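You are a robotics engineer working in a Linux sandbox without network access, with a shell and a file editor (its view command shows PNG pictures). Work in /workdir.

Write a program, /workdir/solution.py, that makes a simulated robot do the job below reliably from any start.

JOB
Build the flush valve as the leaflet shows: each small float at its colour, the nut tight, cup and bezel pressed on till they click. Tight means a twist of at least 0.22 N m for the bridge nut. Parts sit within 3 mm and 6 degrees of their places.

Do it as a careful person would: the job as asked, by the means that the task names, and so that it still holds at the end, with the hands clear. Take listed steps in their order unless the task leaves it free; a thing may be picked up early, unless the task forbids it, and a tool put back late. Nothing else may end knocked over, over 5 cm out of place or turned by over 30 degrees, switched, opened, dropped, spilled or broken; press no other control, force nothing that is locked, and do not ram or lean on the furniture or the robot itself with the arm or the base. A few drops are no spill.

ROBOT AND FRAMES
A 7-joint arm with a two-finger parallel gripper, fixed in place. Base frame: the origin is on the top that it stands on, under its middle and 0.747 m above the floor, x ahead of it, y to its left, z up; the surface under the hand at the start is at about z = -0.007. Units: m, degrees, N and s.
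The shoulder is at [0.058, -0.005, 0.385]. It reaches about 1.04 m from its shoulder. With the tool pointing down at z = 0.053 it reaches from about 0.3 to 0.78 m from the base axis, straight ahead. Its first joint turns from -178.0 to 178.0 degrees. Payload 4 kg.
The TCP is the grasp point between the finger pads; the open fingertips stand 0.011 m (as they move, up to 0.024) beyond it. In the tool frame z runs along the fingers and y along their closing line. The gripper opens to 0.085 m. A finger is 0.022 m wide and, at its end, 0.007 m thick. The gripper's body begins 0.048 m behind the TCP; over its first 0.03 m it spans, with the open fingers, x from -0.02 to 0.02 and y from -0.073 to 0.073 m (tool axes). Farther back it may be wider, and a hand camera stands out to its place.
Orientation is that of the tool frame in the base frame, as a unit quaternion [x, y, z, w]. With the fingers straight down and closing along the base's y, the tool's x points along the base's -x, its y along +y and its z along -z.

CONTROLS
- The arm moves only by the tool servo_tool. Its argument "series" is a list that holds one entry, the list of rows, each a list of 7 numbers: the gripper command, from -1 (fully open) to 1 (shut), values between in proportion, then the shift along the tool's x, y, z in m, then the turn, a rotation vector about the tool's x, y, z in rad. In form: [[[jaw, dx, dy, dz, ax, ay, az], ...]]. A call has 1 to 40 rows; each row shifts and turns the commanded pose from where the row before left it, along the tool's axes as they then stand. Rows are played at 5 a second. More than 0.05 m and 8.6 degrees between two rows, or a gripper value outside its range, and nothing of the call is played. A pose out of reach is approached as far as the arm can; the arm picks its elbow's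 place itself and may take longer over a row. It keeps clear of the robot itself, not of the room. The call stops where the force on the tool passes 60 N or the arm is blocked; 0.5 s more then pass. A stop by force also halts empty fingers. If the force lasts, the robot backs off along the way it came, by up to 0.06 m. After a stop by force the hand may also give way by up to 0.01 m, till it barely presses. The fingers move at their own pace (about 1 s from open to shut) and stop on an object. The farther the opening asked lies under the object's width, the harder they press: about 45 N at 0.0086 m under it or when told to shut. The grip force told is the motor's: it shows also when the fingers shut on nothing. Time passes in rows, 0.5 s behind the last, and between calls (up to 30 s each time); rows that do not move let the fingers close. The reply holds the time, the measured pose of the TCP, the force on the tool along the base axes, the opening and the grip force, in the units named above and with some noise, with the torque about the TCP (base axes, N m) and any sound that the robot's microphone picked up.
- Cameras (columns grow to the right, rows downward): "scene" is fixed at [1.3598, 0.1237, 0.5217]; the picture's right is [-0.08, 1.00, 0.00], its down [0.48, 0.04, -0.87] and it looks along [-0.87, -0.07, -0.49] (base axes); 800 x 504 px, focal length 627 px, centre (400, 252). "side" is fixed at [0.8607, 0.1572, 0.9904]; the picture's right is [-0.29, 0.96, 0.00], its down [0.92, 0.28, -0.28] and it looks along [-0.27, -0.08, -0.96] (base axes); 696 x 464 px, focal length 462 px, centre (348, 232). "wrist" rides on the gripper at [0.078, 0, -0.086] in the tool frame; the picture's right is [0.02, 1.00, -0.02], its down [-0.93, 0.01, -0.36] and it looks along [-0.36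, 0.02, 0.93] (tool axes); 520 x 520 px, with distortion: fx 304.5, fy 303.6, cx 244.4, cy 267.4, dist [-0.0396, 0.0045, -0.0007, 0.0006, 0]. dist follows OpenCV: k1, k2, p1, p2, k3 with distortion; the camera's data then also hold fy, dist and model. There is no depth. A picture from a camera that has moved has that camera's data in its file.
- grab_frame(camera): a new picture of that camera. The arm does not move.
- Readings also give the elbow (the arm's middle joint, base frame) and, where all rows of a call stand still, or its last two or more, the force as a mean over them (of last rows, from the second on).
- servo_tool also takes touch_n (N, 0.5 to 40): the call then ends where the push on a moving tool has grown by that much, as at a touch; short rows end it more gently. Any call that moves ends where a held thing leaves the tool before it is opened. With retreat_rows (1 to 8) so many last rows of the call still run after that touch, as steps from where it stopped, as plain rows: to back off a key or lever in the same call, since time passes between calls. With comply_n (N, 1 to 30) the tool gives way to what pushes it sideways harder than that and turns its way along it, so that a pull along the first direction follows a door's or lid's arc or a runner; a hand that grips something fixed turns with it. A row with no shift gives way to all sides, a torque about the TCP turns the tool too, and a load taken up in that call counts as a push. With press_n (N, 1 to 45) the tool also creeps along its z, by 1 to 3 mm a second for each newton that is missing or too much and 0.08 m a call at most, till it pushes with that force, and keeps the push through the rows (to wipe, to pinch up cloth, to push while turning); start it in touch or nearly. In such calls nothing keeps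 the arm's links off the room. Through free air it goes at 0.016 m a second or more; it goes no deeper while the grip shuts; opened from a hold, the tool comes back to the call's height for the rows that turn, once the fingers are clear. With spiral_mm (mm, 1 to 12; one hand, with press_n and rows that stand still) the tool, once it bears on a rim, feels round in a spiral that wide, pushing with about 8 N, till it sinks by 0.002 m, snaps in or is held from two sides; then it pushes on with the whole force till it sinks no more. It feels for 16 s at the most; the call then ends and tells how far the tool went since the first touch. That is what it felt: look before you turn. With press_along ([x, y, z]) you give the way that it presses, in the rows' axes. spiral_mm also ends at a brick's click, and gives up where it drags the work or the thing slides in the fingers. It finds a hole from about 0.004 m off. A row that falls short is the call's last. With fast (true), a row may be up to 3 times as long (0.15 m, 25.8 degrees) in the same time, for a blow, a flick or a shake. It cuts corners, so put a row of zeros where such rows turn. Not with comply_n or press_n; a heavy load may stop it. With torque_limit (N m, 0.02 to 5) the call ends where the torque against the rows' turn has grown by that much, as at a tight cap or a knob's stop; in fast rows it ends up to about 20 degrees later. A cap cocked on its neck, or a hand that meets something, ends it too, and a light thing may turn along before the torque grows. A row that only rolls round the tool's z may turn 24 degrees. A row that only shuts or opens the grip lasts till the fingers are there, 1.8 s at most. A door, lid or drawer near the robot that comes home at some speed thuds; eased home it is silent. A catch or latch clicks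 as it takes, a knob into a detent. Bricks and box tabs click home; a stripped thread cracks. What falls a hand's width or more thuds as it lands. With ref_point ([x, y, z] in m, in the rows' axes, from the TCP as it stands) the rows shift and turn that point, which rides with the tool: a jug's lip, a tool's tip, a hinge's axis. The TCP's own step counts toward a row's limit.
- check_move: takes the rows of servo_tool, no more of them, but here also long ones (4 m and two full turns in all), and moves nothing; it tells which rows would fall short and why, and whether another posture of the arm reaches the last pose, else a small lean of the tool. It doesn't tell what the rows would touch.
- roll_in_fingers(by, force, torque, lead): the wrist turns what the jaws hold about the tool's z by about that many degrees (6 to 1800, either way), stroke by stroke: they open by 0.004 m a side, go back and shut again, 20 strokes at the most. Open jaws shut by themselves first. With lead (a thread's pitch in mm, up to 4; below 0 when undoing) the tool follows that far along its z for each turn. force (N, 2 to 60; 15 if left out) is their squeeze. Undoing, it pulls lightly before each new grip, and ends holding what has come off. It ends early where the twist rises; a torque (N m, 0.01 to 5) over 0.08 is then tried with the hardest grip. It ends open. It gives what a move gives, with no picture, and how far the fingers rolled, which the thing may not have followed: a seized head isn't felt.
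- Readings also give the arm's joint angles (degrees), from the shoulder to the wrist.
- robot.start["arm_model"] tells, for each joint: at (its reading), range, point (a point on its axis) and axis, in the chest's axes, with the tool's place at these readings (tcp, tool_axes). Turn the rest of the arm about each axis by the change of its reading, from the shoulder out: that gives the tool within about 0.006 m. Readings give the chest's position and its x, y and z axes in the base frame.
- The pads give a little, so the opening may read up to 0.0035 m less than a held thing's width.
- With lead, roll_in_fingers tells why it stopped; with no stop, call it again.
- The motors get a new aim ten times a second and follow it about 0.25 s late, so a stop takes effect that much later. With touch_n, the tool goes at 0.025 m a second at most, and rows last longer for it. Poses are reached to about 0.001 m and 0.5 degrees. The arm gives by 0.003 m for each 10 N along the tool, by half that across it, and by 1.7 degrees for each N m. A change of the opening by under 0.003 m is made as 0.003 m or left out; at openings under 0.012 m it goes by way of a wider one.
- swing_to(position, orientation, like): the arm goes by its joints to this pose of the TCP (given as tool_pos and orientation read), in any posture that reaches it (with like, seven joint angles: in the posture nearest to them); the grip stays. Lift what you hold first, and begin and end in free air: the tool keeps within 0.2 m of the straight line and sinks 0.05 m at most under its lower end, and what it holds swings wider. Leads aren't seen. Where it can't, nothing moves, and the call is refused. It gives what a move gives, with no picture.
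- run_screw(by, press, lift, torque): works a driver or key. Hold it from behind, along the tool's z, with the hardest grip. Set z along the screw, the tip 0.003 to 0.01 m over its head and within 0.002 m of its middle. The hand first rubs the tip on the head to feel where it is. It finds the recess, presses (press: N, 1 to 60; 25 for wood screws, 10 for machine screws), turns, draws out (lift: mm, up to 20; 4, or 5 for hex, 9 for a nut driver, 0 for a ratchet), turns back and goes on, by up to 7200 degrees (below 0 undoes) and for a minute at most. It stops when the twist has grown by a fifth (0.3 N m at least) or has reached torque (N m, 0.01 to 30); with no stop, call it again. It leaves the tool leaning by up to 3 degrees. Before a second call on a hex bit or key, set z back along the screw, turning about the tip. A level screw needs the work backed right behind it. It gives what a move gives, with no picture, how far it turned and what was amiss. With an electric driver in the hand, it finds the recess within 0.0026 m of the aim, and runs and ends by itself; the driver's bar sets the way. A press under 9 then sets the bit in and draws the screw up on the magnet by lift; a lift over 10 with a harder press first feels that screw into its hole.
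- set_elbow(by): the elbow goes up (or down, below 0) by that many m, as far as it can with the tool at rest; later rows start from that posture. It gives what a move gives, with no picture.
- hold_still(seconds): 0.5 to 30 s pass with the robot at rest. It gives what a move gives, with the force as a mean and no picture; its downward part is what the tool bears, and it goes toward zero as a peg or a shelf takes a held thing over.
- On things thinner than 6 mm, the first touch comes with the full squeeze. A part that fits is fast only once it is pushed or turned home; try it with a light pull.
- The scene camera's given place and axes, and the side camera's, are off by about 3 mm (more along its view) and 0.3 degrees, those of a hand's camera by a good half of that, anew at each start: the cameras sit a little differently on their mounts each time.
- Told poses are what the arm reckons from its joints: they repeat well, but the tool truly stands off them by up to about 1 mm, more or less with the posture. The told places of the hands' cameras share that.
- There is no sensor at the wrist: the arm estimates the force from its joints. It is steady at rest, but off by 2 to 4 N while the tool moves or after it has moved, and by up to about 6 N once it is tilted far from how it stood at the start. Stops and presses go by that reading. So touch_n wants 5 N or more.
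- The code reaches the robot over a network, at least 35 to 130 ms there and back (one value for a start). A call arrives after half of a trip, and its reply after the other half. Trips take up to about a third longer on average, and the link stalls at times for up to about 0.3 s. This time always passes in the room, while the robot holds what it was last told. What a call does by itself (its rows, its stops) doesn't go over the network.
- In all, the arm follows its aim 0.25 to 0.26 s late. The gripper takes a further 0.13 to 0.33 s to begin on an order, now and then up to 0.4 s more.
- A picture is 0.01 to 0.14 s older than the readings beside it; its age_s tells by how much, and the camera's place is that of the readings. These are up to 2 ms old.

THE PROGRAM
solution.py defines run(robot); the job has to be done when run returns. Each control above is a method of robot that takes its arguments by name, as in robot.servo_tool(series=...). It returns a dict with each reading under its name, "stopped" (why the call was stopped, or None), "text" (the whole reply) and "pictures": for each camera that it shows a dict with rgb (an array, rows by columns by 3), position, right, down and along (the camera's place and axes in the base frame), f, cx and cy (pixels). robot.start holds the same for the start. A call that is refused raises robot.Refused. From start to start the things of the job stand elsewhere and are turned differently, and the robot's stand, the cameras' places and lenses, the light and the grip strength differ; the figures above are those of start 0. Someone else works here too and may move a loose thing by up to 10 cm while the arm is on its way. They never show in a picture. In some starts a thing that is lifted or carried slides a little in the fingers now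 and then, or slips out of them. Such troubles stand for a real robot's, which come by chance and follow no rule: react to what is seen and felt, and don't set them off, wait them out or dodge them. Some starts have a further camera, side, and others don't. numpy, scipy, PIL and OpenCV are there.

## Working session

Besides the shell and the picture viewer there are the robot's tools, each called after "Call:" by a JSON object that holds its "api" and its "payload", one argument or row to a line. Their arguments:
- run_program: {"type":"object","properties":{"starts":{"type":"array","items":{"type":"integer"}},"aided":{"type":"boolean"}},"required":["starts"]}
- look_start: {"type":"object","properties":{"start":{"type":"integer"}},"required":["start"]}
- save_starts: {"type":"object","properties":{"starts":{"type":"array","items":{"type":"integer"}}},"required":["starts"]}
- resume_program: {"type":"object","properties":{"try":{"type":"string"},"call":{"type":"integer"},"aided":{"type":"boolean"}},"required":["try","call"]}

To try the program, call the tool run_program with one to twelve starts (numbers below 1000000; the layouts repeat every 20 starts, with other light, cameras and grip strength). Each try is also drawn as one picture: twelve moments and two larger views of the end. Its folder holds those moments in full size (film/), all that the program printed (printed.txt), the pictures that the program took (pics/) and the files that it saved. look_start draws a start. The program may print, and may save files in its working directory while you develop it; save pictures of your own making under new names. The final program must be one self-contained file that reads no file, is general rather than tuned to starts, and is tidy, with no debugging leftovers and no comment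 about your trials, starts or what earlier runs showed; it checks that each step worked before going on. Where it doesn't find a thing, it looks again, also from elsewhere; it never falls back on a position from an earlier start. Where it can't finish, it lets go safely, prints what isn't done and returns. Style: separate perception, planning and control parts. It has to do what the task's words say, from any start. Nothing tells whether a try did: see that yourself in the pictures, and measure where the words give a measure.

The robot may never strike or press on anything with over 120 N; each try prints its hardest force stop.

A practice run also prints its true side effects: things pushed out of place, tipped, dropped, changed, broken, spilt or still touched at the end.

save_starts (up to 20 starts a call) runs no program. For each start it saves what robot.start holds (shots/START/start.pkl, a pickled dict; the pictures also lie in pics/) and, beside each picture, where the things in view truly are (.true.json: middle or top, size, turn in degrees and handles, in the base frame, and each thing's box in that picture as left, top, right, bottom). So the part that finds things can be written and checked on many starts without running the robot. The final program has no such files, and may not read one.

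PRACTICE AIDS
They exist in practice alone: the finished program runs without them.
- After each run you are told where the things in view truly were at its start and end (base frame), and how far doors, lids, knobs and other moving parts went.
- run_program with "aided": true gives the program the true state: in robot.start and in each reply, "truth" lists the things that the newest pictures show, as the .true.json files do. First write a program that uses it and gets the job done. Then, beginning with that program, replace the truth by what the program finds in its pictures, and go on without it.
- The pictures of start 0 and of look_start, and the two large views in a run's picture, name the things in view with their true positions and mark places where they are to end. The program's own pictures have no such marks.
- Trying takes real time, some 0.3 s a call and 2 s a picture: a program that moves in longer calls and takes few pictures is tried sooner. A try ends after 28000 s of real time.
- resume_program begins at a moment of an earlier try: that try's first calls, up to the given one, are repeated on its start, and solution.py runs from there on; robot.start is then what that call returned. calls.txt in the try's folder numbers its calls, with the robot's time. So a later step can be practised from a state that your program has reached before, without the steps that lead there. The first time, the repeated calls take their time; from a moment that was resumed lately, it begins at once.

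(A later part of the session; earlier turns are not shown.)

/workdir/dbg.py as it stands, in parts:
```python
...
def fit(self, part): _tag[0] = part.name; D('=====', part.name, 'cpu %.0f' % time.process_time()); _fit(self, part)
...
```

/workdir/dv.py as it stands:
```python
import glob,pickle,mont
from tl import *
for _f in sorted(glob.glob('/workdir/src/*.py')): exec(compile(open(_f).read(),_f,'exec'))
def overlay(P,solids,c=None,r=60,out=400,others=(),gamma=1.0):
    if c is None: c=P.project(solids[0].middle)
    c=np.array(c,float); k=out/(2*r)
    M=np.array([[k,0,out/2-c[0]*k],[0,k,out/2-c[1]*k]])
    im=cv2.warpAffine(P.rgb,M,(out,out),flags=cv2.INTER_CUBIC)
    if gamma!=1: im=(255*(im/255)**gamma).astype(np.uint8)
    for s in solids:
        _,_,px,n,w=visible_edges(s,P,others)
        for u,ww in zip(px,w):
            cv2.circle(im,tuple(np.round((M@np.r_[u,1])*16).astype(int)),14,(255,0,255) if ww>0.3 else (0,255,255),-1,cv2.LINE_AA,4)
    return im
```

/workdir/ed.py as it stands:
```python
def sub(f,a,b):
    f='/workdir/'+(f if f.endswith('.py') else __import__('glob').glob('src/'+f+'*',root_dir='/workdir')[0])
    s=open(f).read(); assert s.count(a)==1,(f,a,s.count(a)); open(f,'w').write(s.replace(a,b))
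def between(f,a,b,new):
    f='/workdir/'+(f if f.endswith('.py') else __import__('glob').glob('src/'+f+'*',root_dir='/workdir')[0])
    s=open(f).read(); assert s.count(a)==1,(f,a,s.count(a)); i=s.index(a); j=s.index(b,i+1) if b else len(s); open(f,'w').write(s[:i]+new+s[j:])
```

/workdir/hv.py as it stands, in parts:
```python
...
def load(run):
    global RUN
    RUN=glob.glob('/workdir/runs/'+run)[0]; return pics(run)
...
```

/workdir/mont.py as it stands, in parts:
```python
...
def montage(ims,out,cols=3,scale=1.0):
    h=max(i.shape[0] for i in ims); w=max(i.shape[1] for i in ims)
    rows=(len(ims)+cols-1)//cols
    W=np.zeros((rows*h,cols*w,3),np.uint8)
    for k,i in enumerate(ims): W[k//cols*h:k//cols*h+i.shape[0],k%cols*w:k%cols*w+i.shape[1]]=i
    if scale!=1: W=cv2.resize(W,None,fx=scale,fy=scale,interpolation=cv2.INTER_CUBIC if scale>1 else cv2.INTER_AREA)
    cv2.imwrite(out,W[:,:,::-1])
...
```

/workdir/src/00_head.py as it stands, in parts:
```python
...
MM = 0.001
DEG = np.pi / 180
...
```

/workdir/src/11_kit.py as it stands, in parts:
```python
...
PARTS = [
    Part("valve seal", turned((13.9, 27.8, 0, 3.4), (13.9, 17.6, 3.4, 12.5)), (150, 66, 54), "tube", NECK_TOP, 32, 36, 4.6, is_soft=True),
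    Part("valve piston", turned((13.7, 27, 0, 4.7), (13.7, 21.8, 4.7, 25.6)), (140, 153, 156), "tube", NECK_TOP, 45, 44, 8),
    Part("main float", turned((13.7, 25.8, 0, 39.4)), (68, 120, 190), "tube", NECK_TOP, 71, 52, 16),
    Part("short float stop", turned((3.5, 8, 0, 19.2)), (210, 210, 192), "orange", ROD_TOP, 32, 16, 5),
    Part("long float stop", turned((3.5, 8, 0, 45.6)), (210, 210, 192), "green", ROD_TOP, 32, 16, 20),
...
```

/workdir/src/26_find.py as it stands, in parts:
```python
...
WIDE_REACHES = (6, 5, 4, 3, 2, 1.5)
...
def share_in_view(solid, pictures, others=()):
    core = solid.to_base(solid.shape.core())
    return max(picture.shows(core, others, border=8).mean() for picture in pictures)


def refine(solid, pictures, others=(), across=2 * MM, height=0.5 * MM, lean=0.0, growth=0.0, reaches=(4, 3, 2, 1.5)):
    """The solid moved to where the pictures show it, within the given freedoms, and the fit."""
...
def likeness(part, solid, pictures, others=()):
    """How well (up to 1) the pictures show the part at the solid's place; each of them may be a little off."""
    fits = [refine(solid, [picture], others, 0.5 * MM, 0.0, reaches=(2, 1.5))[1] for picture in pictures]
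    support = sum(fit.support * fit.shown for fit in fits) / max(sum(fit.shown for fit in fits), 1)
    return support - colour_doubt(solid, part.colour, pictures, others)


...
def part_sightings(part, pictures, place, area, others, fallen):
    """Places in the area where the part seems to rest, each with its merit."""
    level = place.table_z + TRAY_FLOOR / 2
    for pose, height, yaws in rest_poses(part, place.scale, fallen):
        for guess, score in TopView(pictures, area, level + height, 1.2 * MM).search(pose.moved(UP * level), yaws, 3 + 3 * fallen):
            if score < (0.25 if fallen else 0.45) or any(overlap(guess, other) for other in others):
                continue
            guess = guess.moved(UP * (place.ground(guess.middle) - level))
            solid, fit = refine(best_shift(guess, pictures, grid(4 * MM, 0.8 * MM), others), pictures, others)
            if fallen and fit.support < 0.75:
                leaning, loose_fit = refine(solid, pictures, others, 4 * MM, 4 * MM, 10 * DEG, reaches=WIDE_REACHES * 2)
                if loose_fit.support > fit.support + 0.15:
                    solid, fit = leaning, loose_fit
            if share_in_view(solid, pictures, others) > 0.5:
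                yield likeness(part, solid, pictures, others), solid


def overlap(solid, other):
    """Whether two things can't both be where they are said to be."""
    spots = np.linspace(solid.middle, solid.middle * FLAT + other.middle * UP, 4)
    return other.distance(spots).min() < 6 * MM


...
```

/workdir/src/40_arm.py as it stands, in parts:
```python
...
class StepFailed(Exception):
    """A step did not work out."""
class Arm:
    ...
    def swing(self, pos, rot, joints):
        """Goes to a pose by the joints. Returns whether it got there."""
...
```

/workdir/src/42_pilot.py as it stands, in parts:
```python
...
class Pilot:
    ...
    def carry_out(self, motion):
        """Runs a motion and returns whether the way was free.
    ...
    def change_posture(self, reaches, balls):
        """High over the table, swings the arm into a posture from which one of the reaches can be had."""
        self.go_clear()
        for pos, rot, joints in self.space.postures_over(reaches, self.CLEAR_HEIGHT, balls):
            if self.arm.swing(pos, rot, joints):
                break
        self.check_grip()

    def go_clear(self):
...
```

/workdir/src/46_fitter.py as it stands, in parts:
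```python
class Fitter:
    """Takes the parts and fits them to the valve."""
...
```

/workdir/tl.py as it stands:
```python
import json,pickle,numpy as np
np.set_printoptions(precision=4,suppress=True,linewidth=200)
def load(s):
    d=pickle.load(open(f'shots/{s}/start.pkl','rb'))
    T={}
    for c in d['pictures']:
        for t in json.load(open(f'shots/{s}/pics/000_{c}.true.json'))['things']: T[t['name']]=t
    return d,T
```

```bash
cd /workdir && cat b.sh ed.py dbg.py lg.sh sm.sh pv.py hv.py rs.py xhold.py; cat src/30_kinematics.py | head -100; ls; ls runs
```

```text
#!/bin/bash
cd /workdir; cat src/*.py "$@" > solution.py; python3 -m pyflakes solution.py 2>/dev/null; python3 -c "exec(open('solution.py').read())"; wc -l solution.py
def sub(f,a,b):
    f='/workdir/'+(f if f.endswith('.py') else __import__('glob').glob('src/'+f+'*',root_dir='/workdir')[0])
    s=open(f).read(); assert s.count(a)==1,(f,a,s.count(a)); open(f,'w').write(s.replace(a,b))
def between(f,a,b,new):
    f='/workdir/'+(f if f.endswith('.py') else __import__('glob').glob('src/'+f+'*',root_dir='/workdir')[0])
    s=open(f).read(); assert s.count(a)==1,(f,a,s.count(a)); i=s.index(a); j=s.index(b,i+1) if b else len(s); open(f,'w').write(s[:i]+new+s[j:])

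import pickle, time, traceback
np.set_printoptions(precision=2, suppress=True, linewidth=200)
_log = open('log.txt', 'w'); _n = [0]; TRUTH = {}; _tag = ['']; _pl = [None]
def D(*a): print(*a, file=_log, flush=True)
_call = Arm.call
def call(self, control, **k):
    try: r = _call(self, control, **k); _n[0] += 1
    except self.robot.Refused as e: D('  REFUSED', control, e); raise
    extra = ','.join('%s=%s' % (a, b) for a, b in k.items() if a not in ('series', 'position', 'orientation', 'like'))
    st = (r['stopped'] or '').replace('the force on the tool changed by as much as was asked', 'TOUCH')[:90]
    D('  #%d' % _n[0], control[:5], extra, 'p', (self.pos / MM).round(1), 'e', ((self.pos - self.aim_pos) / MM).round(1), 'F', self.force, 'Mz', r['moment'][2], 'w %.1f/%.0f' % (self.opening / MM, self.squeeze), st, r.get('heard') or '')
    if self.let_go and _pl[0].hold: print('LETGO', _tag[0], _n[0])
    if r.get('heard') and r['heard'] != 'snap': print('HEARD', r['heard'], _n[0])
    return r
Arm.call = call
def frame(self, camera):
    r = self.robot.grab_frame(camera=camera); _n[0] += 1
    TRUTH.update({t['name']: t for t in r.get('truth') or []})
    who = [f.name for f in traceback.extract_stack() if f.name in ('overview', 'study_body', 'study_tray', 'search', 'follow_body', 'pick', 'close_on', 'put', 'insert', 'withdraw', 'approach', 'view_post')]
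    tag = (who[-1] if who else '') + ' ' + _tag[0]
    with open('pics.pkl', 'ab') as f: pickle.dump((_n[0], camera, r['pictures'][camera], self.opening, dict(TRUTH), tag, state()), f)
    D('  #%d' % _n[0], 'picture', tag, 't=%.0f' % self.reply['time_s'])
    return r['pictures'][camera]
Arm.frame = frame
def state():
    P = _pl[0]; pl = P.place; so = lambda s: s and (s.pos, s.rot, s.scale)
    return dict(table_z=pl.table_z, scale=pl.scale, body=so(pl.body), posts=dict(pl.posts), loose={p.name: so(s) for p, s in pl.loose.items()}, fitted=[p.name for p in pl.fitted],
                trays=[(t.shape.boxes.max((0, 2))[:2], t.pos, t.rot) for t in pl.trays], leaflet=[so(o.solid) for o in pl.fixtures[1:]], mount=(P.mount.eye, P.mount.axes),
                hold=P.hold and (P.hold.part.name, so(P.hold.solid), so(P.hold.looks), P.hold.support), joints=P.arm.joints, arm=(P.arm.pos, P.arm.rot), told=mean_pose(P.mount.told))
def wrapf(owner, name, after):
    f = owner[name] if isinstance(owner, dict) else getattr(owner, name)
    def g(*a, **k):
        pre = a[0].solid if name == 'follow' else None
        r = f(*a, **k); after(r, *a, **({'pre': pre} if pre else {})); return r
    owner.__setitem__(name, g) if isinstance(owner, dict) else setattr(owner, name, g)
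def terr(name, s):
    t = TRUTH.get(name); return '' if not t else 'TRUE d%s tilt %s' % (((np.array(t['centre']) - s.middle) / MM).round(1), t['tilt'])
G = globals(); _mb = measure_body
wrapf(Pilot, '__init__', lambda r, s, robot: (_pl.__setitem__(0, s), pickle.dump(robot.start, open('start.pkl', 'wb'))))
wrapf(Pilot, 'travel', lambda r, s, R: D('travel n=%d cost %.1f tilt %.0f gap %.0f q' % (len(R), r.cost, np.degrees(np.arcsin(r.rot[2, 0])), r.gap / MM), np.degrees(s.arm.joints).round()))
wrapf(Pilot, 'change_posture', lambda r, *a: print('SWING', _n[0]))
wrapf(Fitter, 'push_down', lambda r, *a: print('PUSH', _n[0]))
wrapf(Fitter, 'drag_clear', lambda r, *a: print('DRAG', _n[0]))
wrapf(Scout, 'survey', lambda r, s: (D('survey scale %.3f z %.1f' % (s.place.scale, s.place.table_z / MM), s.place.posts), (len(s.place.loose), len(s.place.trays), len(s.place.fixtures)) != (13, 2, 2) and print('SURVEY', len(s.place.loose), len(s.place.trays), len(s.place.fixtures))))
wrapf(G, 'measure_body', lambda r, pl, P: D('body', len(P), (r[1].values[:3] / MM), (r[1].values[3:] / DEG), 'sup %.2f' % r[1].support))
wrapf(G, 'find_on_post', lambda r, part, P, pl: D('on post', part.name, (r[0].pos - pl.seat(part).pos) / MM, 'lean %.1f sup %.2f' % (r[0].lean / DEG, r[1].support), terr(part.name, pl.seat(part))))
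wrapf(G, 'update_parts', lambda r, pl, *a: D('parts seen', len(r), 'known', len(pl.loose), 'missing', [p.name for p in a[2] if p not in pl.loose], [(p.name, terr(p.name, s)) for p, s in r.items() if p.name in TRUTH and np.linalg.norm(TRUTH[p.name]['centre'] - s.middle) > 0.004]))
wrapf(Hold, 'follow', lambda r, h, P, pre: D('hold', r, 'sup %.2f/%.2f' % (h.fit(h.looks, P, 0.1)[1], h.support), '' if pre is h.solid else 'SLID %s %.1f' % ((h.solid.middle - pre.middle) @ pre.rot / MM, turn_vector(h.solid.rot @ pre.rot.T)[1] / DEG), terr(h.part.name, h.solid.carried_by(P.hand.pos, P.hand.rot))))
wrapf(Pilot, 'feel', lambda r, s, *a: s.hold and D('felt', r, 'part at', (s.place.body.to_local(s.held().pos) / MM).round(1)))
def _lr(P, s, *a):
    v = share_in_view(s.place.body, [P], s.place.valve()[1:])
    if v > 0.1: D('bodyinview %.2f' % v, 'sup %.2f shown %.0f' % (lambda f: (f.support, f.shown))(_mb(s.place, [P])[1]))
wrapf(Scout, 'look_round', _lr)
_fit = Fitter.fit
def fit(self, part): _tag[0] = part.name; D('=====', part.name, 'cpu %.0f' % time.process_time()); _fit(self, part)
Fitter.fit = fit
_init = StepFailed.__init__
StepFailed.__init__ = lambda s, m: (D('FAILED', m), _init(s, m + ' #%d' % _n[0]))[0]
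#!/bin/bash
# lg.sh run from to
sed -n "/$2/,/$3/p" runs/$1/log.txt | sed -E 's/stopped in row ([0-9]+): the force on the tool changed by as much as was asked[^|]*/TOUCH\1/g; s/np.float64//g; s/, .press_along.: \[[^]]*\]//; s/  +/ /g; s/\[ /[/g' | cut -c1-${4:-260}
#!/bin/bash
for r in "$@"; do echo -n "$r"; grep -E "=====|^body |^on post|^hold|^felt|snap|roll_|FAILED" runs/$r/log.txt | sed -E 's/ +/ /g; s/ \]/]/' | awk '/=====/{printf "\n%s: ", $2" "$3; next} /^body/{printf "b%s ", $NF; next} /^hold/{printf "h%s%s ", $4, ($5=="SLID"?"SLID":""); next} /^felt/{printf "[%s %s ", substr($2,1,1), $NF; next} /snap/{printf "SNAP %s ", $3; next} /roll_/{printf "ROLL "; next} /FAILED/{printf "FAIL "; next} /^on post/{for(i=1;i<=NF;i++) if($i=="sup") printf "P%s(%s %s) ", $(i+1), $(i-3), $(i-1)}' | sed -E 's/([^0-9])0\./\1./g'; echo; done
import sys,pickle,glob,cv2,numpy as np,mont
def pics(run):
    out={}
    with open(glob.glob(f'/workdir/runs/{run}')[0]+'/pics.pkl','rb') as f:
        while True:
            try: r=pickle.load(f); out[r[0]]=r
            except EOFError: return out
if __name__=='__main__':
    # pv.py run cols scale n|tag ...
    P=pics(sys.argv[1]); ims=[]
    for a in sys.argv[4:]:
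        for n in ([int(a)] if a.isdigit() else [k for k in P if a in P[k][5]]):
            i=np.ascontiguousarray(P[n][2]['rgb']).copy(); cv2.putText(i,f'{n} {P[n][5]}',(4,16),0,0.6,(255,255,0),2); ims.append(i)
    mont.montage(ims,'v/a.png',int(sys.argv[2]),float(sys.argv[3]))
import sys
from dv import *
from pv import pics
def mk(rec):
    n,cam,pic,op,truth,tag,st=rec
    start=pickle.load(open(RUN+'/start.pkl','rb'))
    m=CameraMount(start['pictures']['wrist'],SimpleNamespace(pos=np.array(start['tool_pos']),rot=Rotation.from_quat(start['orientation']).as_matrix())); m.eye,m.axes=st['mount']
    if 'arm' in st: pos,rot=st['arm']; m.told=[st['told']]*10
    else: p=Picture(pic); rot=turn(turn_vector(p.axes.T@m.told[0][1])); pos=p.eye-rot@m.told[0][0]
    return m.picture(pic,SimpleNamespace(pos=pos,rot=rot,opening=op))
NAME={p.name:p for p in PARTS}
def place_of(st):
    pl=Workplace(); pl.table_z,pl.scale,pl.posts=st['table_z'],st['scale'],st['posts']
    pl.body=st['body'] and Solid(BODY,*st['body']); pl.loose={NAME[k]:Solid(NAME[k].shape,*v) for k,v in st['loose'].items()}; pl.fitted=[NAME[k] for k in st['fitted']]
    pl.trays=[Solid(tray_rim(*h),p,r) for h,p,r in st['trays']]; pl.fixtures+=[Obstacle(Solid(LEAFLET,*s),0.02) for s in st['leaflet']]
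    return pl
def load(run):
    global RUN
    RUN=glob.glob('/workdir/runs/'+run)[0]; return pics(run)
if __name__=='__main__':
    R=load(sys.argv[1]); ims=[]
    ks=[k for k in R if any(a==str(k) or a in R[k][5] for a in sys.argv[2:])]
    for k in ks:
        P=mk(R[k]); nxt=R[min(j for j in R if j>k)][6]['hold'] or R[k][6]['hold']
        if not nxt: continue
        s=Solid(NAME[nxt[0]].shape,*nxt[2]).carried_by(P.hand.pos,P.hand.rot)
        im=overlay(P,[s],r=90,out=380); cv2.putText(im,str(k),(4,16),0,0.6,(255,255,0),2); ims.append(im)
    mont.montage(ims,'v/a.png',4,1)
# rs.py RUN N [nparts] [extra code file]: builds a resuming solution.py from the state at the first picture at/after call N
import sys,base64,zlib,pickle,os
from pv import pics
run,n=sys.argv[1],int(sys.argv[2]); R=pics(run); st=R[min([k for k in R if k>=n] or [max(R)])][6]
start=pickle.load(open(f'runs/{run}/start.pkl','rb')); base={k:start[k] for k in ('arm_model','chest position','chest axes')}
open('/tmp/res.py','w').write(f'''
import base64
_st, _base = pickle.loads(base64.b64decode({base64.b64encode(pickle.dumps((st,base)))!r}))
NAME = {{p.name: p for p in PARTS}}
def before(f): pass
def after(f): pass
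def run(robot):
    r = robot.hold_still(seconds=0.5); robot.start.update(r); robot.start.update(_base); robot.start['pictures'] = robot.grab_frame(camera='wrist')['pictures']
    pilot = Pilot(robot); scout = Scout(pilot); fitter = Fitter(pilot, scout); pl, st = pilot.place, _st
    pilot.arm.jaw = float(np.clip(1 - 2 * (pilot.arm.opening - 0.007 * (pilot.arm.squeeze > 10)) / FULL_OPENING, -1, 1))
    pl.table_z, pl.scale, pl.posts = st['table_z'], st['scale'], st['posts']; pilot.mount.eye, pilot.mount.axes = st['mount']
    pl.body = Solid(BODY, *st['body']); pl.loose = {{NAME[k]: Solid(NAME[k].shape, *v) for k, v in st['loose'].items()}}; pl.fitted = [NAME[k] for k in st['fitted']]
    pl.trays = [Solid(tray_rim(*h), p, r) for h, p, r in st['trays']]; pl.fixtures += [Obstacle(Solid(LEAFLET, *s), 0.02) for s in st['leaflet']]
    todo = [p for p in PARTS if p not in pl.fitted][:{sys.argv[3]}]
    todo = before(fitter) or todo
    for p in todo: fitter.fit(p); print('fitted', p.name, _n[0])
    after(fitter)
'''+(open(sys.argv[4]).read() if len(sys.argv)>4 else ''))
os.system('./b.sh dbg.py /tmp/res.py')
def restore_hold(f):
    h = _st['hold']; part = NAME[h[0]]; H = Hold.__new__(Hold); H.part, H.solid, H.looks, H.support = part, Solid(part.shape, *h[1]), Solid(part.shape, *h[2]), h[3]
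    f.pilot.hold = H; f.arm.jaw = 1 - 2 * (jaw_opening(part, f.place.scale) - 7 * MM) / FULL_OPENING; return part


# ======================================================================================================
# Planning
# ======================================================================================================

def tool_frame(heading, tilt=0.0):
    """Fingers down with the camera toward the heading; a tilt leans the fingertips that way too."""
    return turn(UP * heading) @ turn((0, -tilt, 0)) @ np.diag([1.0, -1.0, -1.0])


def heading_of(rot):
    return bearing(np.cross(UP, rot[:, 1]))


class Kinematics:
    """The arm's joints, for many postures at once."""

    def __init__(self, start):
        model = start["arm_model"]
        chest, frame = np.array(start["chest position"]), np.array(start["chest axes"])
        self.limits = np.radians(model["range"])
        self.points, self.axes = chest + np.array(model["point"]) @ frame, unit(np.array(model["axis"]) @ frame)
        self.tcp = chest + np.array(model["tcp"]) @ frame
        self.tool = turn(turn_vector((np.array(model["tool_axes"]) @ frame).T))
        self.tcp, self.tool, self.points, self.axes = (a[0] for a in self.forward(-np.radians([model["at"]])))
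        self.upper_arm, self.forearm = np.diff(self.points[[1, 3, 5], 2])
        self.wrist = self.tool.T @ (self.points[5] - self.tcp)

    def forward(self, joints):
        """TCP, tool axes, and each joint's point and axis."""
        rot, shift = np.tile(np.eye(3), (len(joints), 1, 1)), np.zeros((len(joints), 3))
        points, axes = [], []
        for point, axis, angles in zip(self.points, self.axes, np.transpose(joints)):
            points.append(rot @ point + shift)
            axes.append(rot @ axis)
            rot = rot @ turns_about(axis, angles)
            shift = points[-1] - rot @ point
        return rot @ self.tcp + shift, rot @ self.tool, np.stack(points, 1), np.stack(axes, 1)

    def follow(self, joints, pos, rot, rounds=8):
        """The postures that the smallest joint motions lead to at the given poses, and which of them get there."""
        for _ in range(rounds):
            tcp, tool, points, axes = self.forward(joints)
            miss = np.c_[pos - tcp, 0.3 * turn_vector(rot @ tool.transpose(0, 2, 1))]
            if np.abs(miss).max() < 0.3 * MM:
                break
            slopes = np.concatenate([np.cross(axes, tcp[:, None] - points), 0.3 * axes], 2)
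            pull = np.linalg.solve(slopes.transpose(0, 2, 1) @ slopes + 1e-4 * np.eye(6), miss[..., None])
            step = (slopes @ pull)[..., 0]
            joints = joints + step / np.maximum(1, np.abs(step).max(1, keepdims=True) / 0.4)
        return joints, np.abs(miss).max(1) < MM

    def trace(self, joints, runs):
        """For each run of poses, the postures that the arm goes through, and whether it keeps to them."""
        now, history, kept = np.tile(joints, (len(runs), 1)), [], np.ones(len(runs), bool)
        for k in range(max((len(spots) for spots, _ in runs), default=0)):
            pos, rot = (np.array([run[i][min(k, len(run[i]) - 1)] for run in runs]) for i in (0, 1))
            now, arrived = self.follow(now, pos, rot)
            history.append(now)
            kept &= arrived
        return [(np.array(history)[:, i], kept[i]) for i in range(len(runs))]

    def postures(self, pos, rot):
        """Elbow-up postures for N poses: 2N rows, with the wrist bent one way and then the other."""
        span = pos + rot @ self.wrist - self.points[1]
        a, b = self.upper_arm, self.forearm
        length = np.clip(np.linalg.norm(span, axis=1), a - b + 0.01, a + b - 0.002)
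        joints = np.zeros((len(pos), 7))
        joints[:, 0] = np.arctan2(span[:, 1], span[:, 0])
        joints[:, 1] = (np.arctan2(np.hypot(span[:, 0], span[:, 1]), span[:, 2])
                        - np.arccos((a * a + length ** 2 - b * b) / (2 * a * length)))
        joints[:, 3] = np.pi - np.arccos((a * a + b * b - length ** 2) / (2 * a * b))
        basis = np.stack([np.cross(self.axes[5], self.axes[4]), self.axes[5], self.axes[4]], 1)
        rest = basis.T @ self.tool @ self.forward(joints)[1].transpose(0, 2, 1) @ rot @ self.tool.T @ basis
        roll, bend = np.arctan2(rest[:, 1, 2], rest[:, 0, 2]), np.arccos(np.clip(rest[:, 2, 2], -1, 1))
        spin = np.arctan2(rest[:, 1, 0] - rest[:, 0, 1], rest[:, 0, 0] + rest[:, 1, 1]) - roll
        joints[:, 4:] = np.c_[roll, bend, spin * np.sign(self.axes[4] @ self.axes[6])]
        flipped = joints * (1, 1, 1, 1, 1, -1, 1) + (0, 0, 0, 0, np.pi, 0, np.pi)
        return self.follow(wrap(np.r_[joints, flipped]), np.r_[pos, pos], np.r_[rot, rot], 5)

    def slack(self, joints):
        """How far each posture is from its nearest joint limit, or from a straight elbow."""
        room = np.minimum(joints - self.limits[:, 0], self.limits[:, 1] - joints)
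        room[:, [4, 6]] = room[:, [4, 6]] / 3 - 2 * DEG
        return np.minimum(room.min(1), (joints[:, 3] - 16 * DEG) / 2)

    def best_slack(self, pos, rot):
        joints, arrived = self.postures(pos, rot)
        return np.where(arrived, self.slack(joints), -1).reshape(2, -1).max(0)

    def forearm_points(self, joints):
        points = self.forward(joints)[2]
        share = np.linspace(0, 1, 7)[:, None]
        return points[:, None, 3] + share * (points[:, None, 5] - points[:, None, 3])
b.sh
c1.py
c2.py
c3.py
c4.py
c5.py
c6.py
cache
d1.py
d2.py
d3.py
d4.py
d5.py
data.py
dbg.py
dv.py
e1.py
e2.py
e3.py
e4.py
e5.py
e6.py
ed.py
g1.py
g2.py
g3.py
g4.py
g5.py
g6.py
g7.py
h0.py
h1.py
h2.py
hl.py
hv.py
lg.sh
log.txt
mont.py
new
p1.py
p2.py
pics
pv.py
rs.py
runs
shots
sm.sh
solution.py
src
start0
tl.py
truthplace.py
v
xhold.py
xlib.py
z1.py
002_start0
003_start9
004_start1
005_start20
005_start21
005_start22
005_start23
005_start24
005_start25
005_start26
005_start27
005_start28
005_start29
006_start0
006_start1
007_start1
008_start1
009_start0
009_start1
010_start10
010_start11
010_start12
010_start13
010_start14
010_start15
012_start1
012_start16
013_start1
013_start16
014_start2
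014_start3
014_start4
014_start5
015_start3
016_start3
016_start6
016_start7
016_start8
017_start8
018_start7
019_start1
019_start17
019_start7
019_start8
020_start7
021_start7
022_start1
023_start1
024_start1
025_start1
```

```bash
cd /workdir && cat > /tmp/e.py <<'EOF'
from ed import *
sub('42','''            if self.arm.swing(pos, rot, joints):
                break
        self.check_grip()
''','''            if self.carry_out(lambda: self.arm.swing(pos, rot, joints)):
                break
''')
between('26','''            if fallen and fit.support < 0.75:''','''def overlap''','''            candidates = [(solid, 0.0)]
            if fallen and fit.support < 0.75:
                leaning, _ = refine(solid, pictures, others, 4 * MM, 4 * MM, 10 * DEG, reaches=WIDE_REACHES * 2)
                candidates.append((leaning, 0.12))
            for solid, doubt in candidates:
                if share_in_view(solid, pictures, others) > 0.5:
                    yield likeness(part, solid, pictures, others) - doubt, solid


''')
EOF
PYTHONPATH=. python3 /tmp/e.py
cat > xn.py <<'EOF'
_fit2 = Fitter.fit
def fit2(self, part):
    if PARTS.index(part) >= NPARTS: raise StepFailed('test over')
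    _fit2(self, part)
Fitter.fit = fit2
EOF
echo "NPARTS=1" > /tmp/n.py; ./b.sh dbg.py xn.py /tmp/n.py
```

```text
2118 solution.py
```

Call:
{"api": "run_program", "payload": {
  "starts": [17,7,18],
  "aided": true
}}

```text
start 17: the program ran to its end; ended at 113 s after 52 calls; force stops 0; side effects: none; picture: runs/026_start17/film.png
truly, at the start (base frame, m): flush valve body middle [0.559, 0.048, 0.081], turned 111.0 degrees; valve seal middle [0.872, -0.101, 0.009], turned 142.0 degrees; valve piston middle [0.828, -0.15, 0.016], turned -1.0 degrees; main float middle [0.789, -0.032, 0.022], turned 169.0 degrees; long float stop middle [0.759, -0.115, 0.025], turned -51.0 degrees; half flush float middle [0.707, -0.166, 0.017], turned 113.0 degrees; short float stop middle [0.736, -0.093, 0.013], turned -53.0 degrees; full flush float middle [0.782, -0.222, 0.017], turned -4.0 degrees; valve bridge middle [0.335, 0.107, 0.007], turned -35.0 degrees; ring button middle [0.46, 0.181, 0.016], turned 20.0 degrees; centre button middle [0.492, 0.227, 0.02], turned -110.0 degrees; bridge nut middle [0.399, 0.144, 0.01], turned -177.0 degrees; button cup middle [0.316, 0.206, 0.018], turned 134.0 degrees; button bezel middle [0.389, 0.256, 0.01], turned 94.0 degrees; button tray middle [0.392, 0.181, 0.005], turned 135.0 degrees
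truly, at the end (base frame, m): flush valve body middle [0.559, 0.048, 0.081], turned 111.0 degrees; valve seal middle [0.559, 0.047, 0.036], turned 70.0 degrees; valve piston middle [0.829, -0.15, 0.016], turned -1.0 degrees; main float middle [0.789, -0.032, 0.022], turned 169.0 degrees; long float stop middle [0.759, -0.115, 0.025], turned -51.0 degrees; half flush float middle [0.707, -0.166, 0.017], turned 113.0 degrees; short float stop middle [0.736, -0.093, 0.013], turned -53.0 degrees; full flush float middle [0.782, -0.222, 0.017], turned -4.0 degrees; valve bridge middle [0.335, 0.107, 0.007], turned -35.0 degrees; ring button middle [0.46, 0.181, 0.016], turned 20.0 degrees; centre button middle [0.492, 0.227, 0.02], turned -110.0 degrees; bridge nut middle [0.399, 0.144, 0.01], turned -177.0 degrees; button cup middle [0.316, 0.206, 0.018], turned 134.0 degrees; button bezel middle [0.389, 0.256, 0.01], turned 94.0 degrees; flush valve leaflet middle [0.359, -0.15, 0.132], turned 136.0 degrees; button tray middle [0.392, 0.181, 0.005], turned 135.0 degrees
Stopped: test over #51. Not done: valve piston, main float, short float stop, long float stop, full flush float, half flush float, valve bridge, bridge nut, button cup, ring button, centre button, button bezel.

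start 7: the program ran to its end; ended at 124 s after 53 calls; force stops 0; side effects: none; picture: runs/026_start7/film.png
truly, at the start (base frame, m): flush valve body middle [0.41, 0.316, 0.072], turned -116.0 degrees; valve seal middle [0.518, -0.009, 0.003], turned 84.0 degrees; valve piston middle [0.453, -0.002, 0.009], turned 104.0 degrees; main float middle [0.512, 0.116, 0.015], turned 36.0 degrees; long float stop middle [0.547, 0.526, 0.018], turned 164.0 degrees; half flush float middle [0.36, 0.028, 0.01], turned 132.0 degrees; short float stop middle [0.437, 0.124, 0.006], turned 113.0 degrees; full flush float middle [0.371, 0.12, 0.01], turned -8.0 degrees; valve bridge middle [0.368, 0.611, 0.001], turned -112.0 degrees; ring button middle [0.471, 0.523, 0.009], turned -145.0 degrees; centre button middle [0.405, 0.075, 0.013], turned 52.0 degrees; bridge nut middle [0.412, 0.516, 0.003], turned -106.0 degrees; button cup middle [0.453, 0.618, 0.011], turned 16.0 degrees; button bezel middle [0.54, 0.601, 0.004], turned -91.0 degrees; flush valve leaflet middle [0.175, 0.385, 0.125], turned 92.0 degrees; button tray middle [0.468, 0.581, -0.002], turned 70.0 degrees
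truly, at the end (base frame, m): flush valve body middle [0.41, 0.316, 0.072], turned -116.0 degrees; valve seal middle [0.41, 0.317, 0.029], turned -159.0 degrees; valve piston middle [0.453, -0.002, 0.009], turned 104.0 degrees; main float middle [0.512, 0.116, 0.015], turned 36.0 degrees; long float stop middle [0.547, 0.526, 0.018], turned 164.0 degrees; half flush float middle [0.36, 0.028, 0.01], turned 132.0 degrees; short float stop middle [0.437, 0.124, 0.006], turned 113.0 degrees; full flush float middle [0.371, 0.12, 0.01], turned -8.0 degrees; valve bridge middle [0.368, 0.611, 0.001], turned -112.0 degrees; ring button middle [0.471, 0.523, 0.009], turned -145.0 degrees; centre button middle [0.405, 0.075, 0.013], turned 52.0 degrees; bridge nut middle [0.412, 0.516, 0.003], turned -106.0 degrees; button cup middle [0.453, 0.618, 0.011], turned 16.0 degrees; button bezel middle [0.54, 0.601, 0.004], turned -91.0 degrees; flush valve leaflet middle [0.175, 0.385, 0.125], turned 92.0 degrees
truly, parts that move: welcome box left front ear turns from 90 (shut) to 0 (open) degrees: -0 at the start, -0 to -0 on the way, -0 at the end
Stopped: test over #52. Not done: valve piston, main float, short float stop, long float stop, full flush float, half flush float, valve bridge, bridge nut, button cup, ring button, centre button, button bezel.

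start 18: the program ran to its end; ended at 119 s after 56 calls; force stops 0; side effects: none; picture: runs/026_start18/film.png
truly, at the start (base frame, m): flush valve body middle [0.507, 0.056, 0.07], turned 101.0 degrees; valve seal middle [0.807, -0.09, 0.003], turned 137.0 degrees; valve piston middle [0.739, 0.001, 0.009], turned -28.0 degrees; main float middle [0.759, -0.158, 0.015], turned -13.0 degrees; long float stop middle [0.692, -0.099, 0.018], turned 75.0 degrees; half flush float middle [0.67, -0.246, 0.01], turned -121.0 degrees; short float stop middle [0.641, -0.07, 0.006], turned -101.0 degrees; full flush float middle [0.584, -0.141, 0.01], turned 42.0 degrees; valve bridge middle [0.289, 0.161, 0.001], turned -41.0 degrees; ring button middle [0.407, 0.208, 0.009], turned 116.0 degrees; centre button middle [0.454, 0.285, 0.012], turned -71.0 degrees; bridge nut middle [0.359, 0.176, 0.003], turned -112.0 degrees; button cup middle [0.298, 0.258, 0.011], turned 146.0 degrees; button bezel middle [0.338, 0.349, 0.004], turned 110.0 degrees; button tray middle [0.342, 0.251, -0.001], turned 135.0 degrees
truly, at the end (base frame, m): flush valve body middle [0.507, 0.056, 0.07], turned 101.0 degrees; valve seal middle [0.508, 0.057, 0.028], turned 55.0 degrees; valve piston middle [0.739, 0.001, 0.009], turned -28.0 degrees; main float middle [0.759, -0.158, 0.015], turned -13.0 degrees; long float stop middle [0.692, -0.099, 0.018], turned 75.0 degrees; half flush float middle [0.67, -0.246, 0.01], turned -121.0 degrees; short float stop middle [0.641, -0.07, 0.006], turned -101.0 degrees; full flush float middle [0.584, -0.141, 0.01], turned 42.0 degrees; valve bridge middle [0.289, 0.161, 0.001], turned -41.0 degrees; ring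 button middle [0.407, 0.208, 0.009], turned 116.0 degrees; centre button middle [0.454, 0.285, 0.012], turned -71.0 degrees; bridge nut middle [0.359, 0.176, 0.003], turned -112.0 degrees; button cup middle [0.298, 0.258, 0.011], turned 146.0 degrees; button bezel middle [0.338, 0.349, 0.004], turned 110.0 degrees
SURVEY 13 2 1
LETGO valve seal 32
Stopped: test over #55. Not done: valve piston, main float, short float stop, long float stop, full flush float, half flush float, valve bridge, bridge nut, button cup, ring button, centre button, button bezel.
```

```bash
cd /workdir; ./lg.sh 026_start18 "=====" "test over" 170; for s in 17 7; do grep -E "survey|on post|felt" runs/026_start$s/log.txt; done; ls runs/026_start18 runs/026_start18/film | head -40
```

```text
===== valve seal cpu 22
 #21 servo p [804.1 -93.5 106.6] e [-0.6 -0.9 -0.2] F [-0.9 0.1 -0.1] Mz -0.16 w 85.1/0 
travel n=100 cost 3.4 tilt 30 gap 6 q [-22. 66. -14. 61. -17. 34. 60.]
 #22 servo p [804. -93.4 106.6] e [-0.7 -0.8 -0.2] F [-1.3 0. -0.1] Mz -0.16 w 45.2/0 
 #23 picture pick valve seal t=70
parts seen 2 known 13 missing [] []
 #24 servo p [803.7 -93.9 37.8] e [0. 0. 0.] F [-0.1 0.2 -0.1] Mz -0.15 w 45.2/0 
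 #25 picture pick valve seal t=73
parts seen 1 known 13 missing [] []
 #26 servo p [804.7 -91.7 37.8] e [0. 0.4 -0.3] F [-1. -0.7 -1. ] Mz -0.11 w 45.2/0 
 #27 servo touch_n=9 p [805. -91.6 26.5] e [0.3 0.5 -0.3] F [-1. 0. 1.6] Mz -0.12 w 45.2/0 
 #28 servo p [805.1 -91.7 27.3] e [0.4 0.4 0.5] F [-0.2 0.1 2.1] Mz -0.13 w 31.5/5 
 #29 picture close_on valve seal t=76
 #30 servo p [804.8 -91.5 107.2] e [0.1 0.6 0.4] F [0.5 0.7 -1. ] Mz -0.18 w 31.5/4 
 #31 picture pick valve seal t=79
hold True sup 0.66/0.75 TRUE d[0.2 1.3 -0.2] tilt 1
 #32 servo p [521. 115.2 199.8] e [0. 0. 0.] F [1.2 0.2 0.1] Mz -0.14 w 30.4/2 stopped in row 20: the held thing left the tool; the commanded pose is now the measured on 
 #33 picture put valve seal t=83
hold True sup 0.71/0.75 SLID [0.11 0.05 -3.09] -0.1 TRUE d[0.1 -0.5 -0.8] tilt 1
 #34 servo p [503.6 121.7 199.7] e [-0. 0.3 0. ] F [1. -0.5 0. ] Mz 0.02 w 30.4/1 
travel n=40 cost 3.5 tilt 30 gap 0 q [77. 55. 71. 112. -38. 37. -43.]
 #35 servo p [503.6 121.8 199.8] e [-0. 0.4 0.1] F [1. -0.7 -0.3] Mz 0.03 w 30.4/1 
 #36 picture put valve seal t=86
hold True sup 0.70/0.75 TRUE d[-0.3 -0.9 -0.8] tilt 1
body 1 [-0.06 0.73 -0.09] [0.16 0.02 -0.01 0. ] sup 0.84
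 #37 servo p [442.6 69.6 199.6] e [-0.5 0.6 -0.1] F [1.2 0. 1. ] Mz -0.08 w 30.4/1 
 #38 picture put valve seal t=88
hold True sup 0.68/0.75 TRUE d[-0.4 -0.7 -0.5] tilt 1
body 1 [-0.17 0.93 -0.11] [0.11 0.02 -0.02 0. ] sup 0.85
body 2 [-0.14 0.8 -0.2 ] [0.13 0.04 -0.02 0.01] sup 0.86
 #39 servo p [505.9 57.6 200. ] e [0.1 -0.7 0.3] F [-1. -0.3 -0.5] Mz 0.01 w 30.4/1 
 #40 servo touch_n=7 p [505.8 58.1 187.5] e [0. -0.2 -0.2] F [0. 0.1 0.7] Mz 0.01 w 30.4/1 
felt True part at [-0.3 0. 173.1]
 #41 picture insert valve seal t=91
hold True sup 0.72/0.75 TRUE d[-0.6 -0.3 -0.7] tilt 1
body 3 [0.01 -0.1 -0.2 ] [0.02 0.04 -0.03 0.02] sup 0.82
 #42 servo p [506.2 58.1 184.2] e [0.4 -0.1 -0. ] F [-1.5 0.3 0.1] Mz 0.09 w 30.4/1 
 #43 servo p [505.6 57.9 184.9] e [0.2 -0.5 0.7] F [-0.5 -0.4 0. ] Mz 0.12 w 30.4/1 
 #44 servo p [505.5 57.9 184.8] e [-0. -0.7 0.6] F [-0.8 0.6 0.9] Mz 0.08 w 30.4/1 
 #45 servo p [505.4 58.3 184.5] e [-0.3 -0.5 0.3] F [-0.6 -0.5 0.3] Mz 0.06 w 30.4/1 
 #46 servo p [505.5 58.1 184.6] e [-0.4 -0.7 0.4] F [0.9 1.2 0.2] Mz -0.05 w 30.4/1 
 #47 servo touch_n=6 p [505.6 58.6 180.3] e [-0.3 -0.2 0.6] F [0.7 -0.6 0.9] Mz 0.05 w 30.4/1 
felt True part at [0.4 0.1 165.4]
 #48 servo touch_n=7 p [505.3 58.5 137.9] e [-0.6 -0.3 -0.1] F [1.9 -1.4 0. ] Mz -0.02 w 30.4/1 
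felt True part at [0.3 0.5 119.6]
 #49 servo p [505.3 58.5 138. ] e [-0.6 -0.3 0. ] F [1.9 -1.4 0. ] Mz -0.02 w 41.4/0 
 #50 servo p [505.4 58.5 199.5] e [-0.5 -0.3 0.6] F [-0.4 -1.5 -2.5] Mz 0.06 w 41.4/0 
 #51 servo p [505.4 58.5 199.3] e [-0.5 -0.3 0.4] F [-0.2 -1.5 -2.3] Mz 0.05 w 84.7/0 
 #52 servo p [503. 123.3 199.4] e [-0.5 0.5 0.5] F [1. -1.7 -0.1] Mz 0.09 w 84.7/0 
 #53 picture withdraw valve seal t=113
 #54 servo p [442. 70.4 198.9] e [-1. -0.1 0. ] F [0.7 1. -0.7] Mz -0.08 w 84.7/0 
 #55 picture withdraw valve seal t=114
body 1 [0.08 0.17 -0.18] [-0.18 0.02 -0.02 -0. ] sup 0.88
body 2 [0.12 0.06 -0.28] [-0.16 0.04 -0.03 0.01] sup 0.89
on post valve seal [0.53 0.76 -0.58] lean 0.0 sup 0.68 TRUE d[0.3 0.6 -0.7] tilt 0
FAILED test over
survey scale 0.970 z -0.4 {'tube': 0, 'orange': np.float32(50.0), 'green': np.float32(-50.0)}
felt True part at [ -0.5  -0.1 173.6]
felt True part at [  0.1  -0.3 165.7]
felt True part at [  1.4   0.1 117.4]
on post valve seal [-0.07 -0.43 -0.18] lean 0.1 sup 0.64 TRUE d[-0.2 -1.  -0.7] tilt 0
survey scale 0.949 z -7.3 {'tube': 0, 'orange': np.float32(-50.0), 'green': np.float32(50.0)}
felt True part at [ -0.8  -0.1 172.8]
felt True part at [  0.1  -0.4 165.2]
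felt True part at [ -0.8  -0.6 117.4]
on post valve seal [ 0.25  0.3  -0.31] lean 0.0 sup 0.76 TRUE d[-0.3  0.8  0. ] tilt 0
runs/026_start18:
calls.txt
film
film.png
log.txt
pics
pics.pkl
printed.txt
solution.py
start.pkl

runs/026_start18/film:
00_0s.png
01_8s.png
02_21s.png
03_28s.png
04_45s.png
05_59s.png
06_75s.png
07_83s.png
08_95s.png
09_101s.png
10_113s.png
11_119s.png
```

```bash
cd /workdir && cat > /tmp/t.py <<'EOF'
from hv import *
R=load('026_start18')
ims=[]
for k in R:
    if R[k][5].startswith('overview') or R[k][1]=='scene':
        i=cv2.resize(np.ascontiguousarray(R[k][2]['rgb']),(520,520)); ims.append(i); print(k,R[k][1],R[k][5])
mont.montage(ims,'v/a.png',2,1)
EOF
PYTHONPATH=. python3 /tmp/t.py
```

```text
Traceback (most recent call last):
  File "/tmp/t.py", line 1, in <module>
    from hv import *
  File "/workdir/hv.py", line 2, in <module>
    from dv import *
  File "/workdir/dv.py", line 1, in <module>
    import glob,pickle,mont
  File "/workdir/mont.py", line 1, in <module>
    import sys,cv2,numpy as np
ModuleNotFoundError: No module named 'cv2'
```

View /workdir/v/a.png

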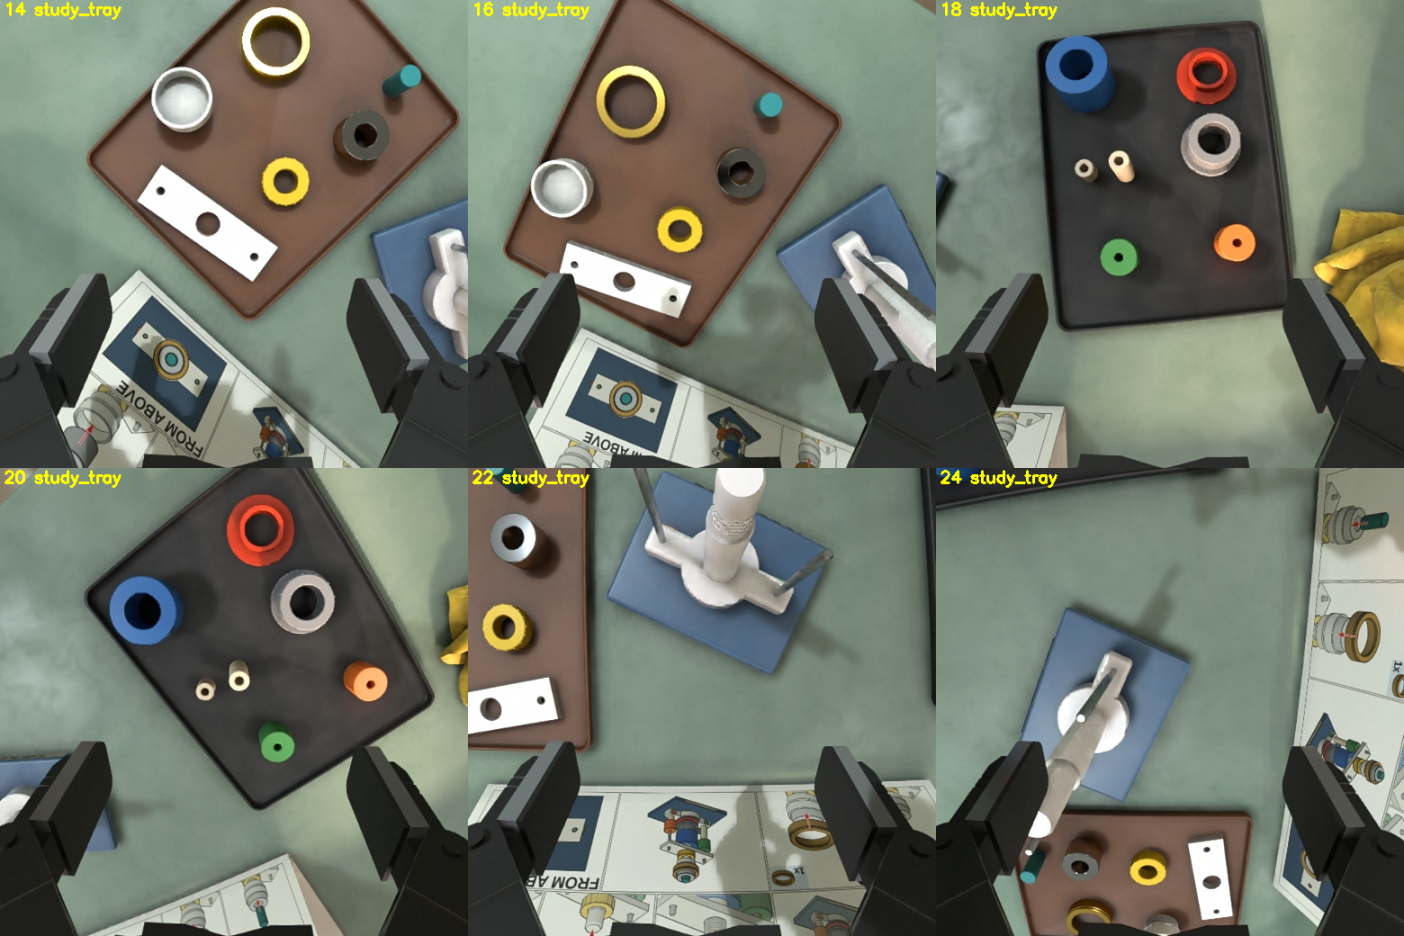

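```bash
cd /workdir && cat > py.sh <<'EOF'
#!/bin/bash
cd /workdir; PYTHONPATH=/workdir:$PYTHONPATH python3 "$@"
EOF
chmod +x py.sh; cat dv.py; ./py.sh /tmp/t.py
```

```text
import glob,pickle,mont
from tl import *
for _f in sorted(glob.glob('/workdir/src/*.py')): exec(compile(open(_f).read(),_f,'exec'))
def overlay(P,solids,c=None,r=60,out=400,others=(),gamma=1.0):
    if c is None: c=P.project(solids[0].middle)
    c=np.array(c,float); k=out/(2*r)
    M=np.array([[k,0,out/2-c[0]*k],[0,k,out/2-c[1]*k]])
    im=cv2.warpAffine(P.rgb,M,(out,out),flags=cv2.INTER_CUBIC)
    if gamma!=1: im=(255*(im/255)**gamma).astype(np.uint8)
    for s in solids:
        _,_,px,n,w=visible_edges(s,P,others)
        for u,ww in zip(px,w):
            cv2.circle(im,tuple(np.round((M@np.r_[u,1])*16).astype(int)),14,(255,0,255) if ww>0.3 else (0,255,255),-1,cv2.LINE_AA,4)
    return im
3 wrist overview 
5 wrist overview 
7 wrist overview 
8 scene  
```

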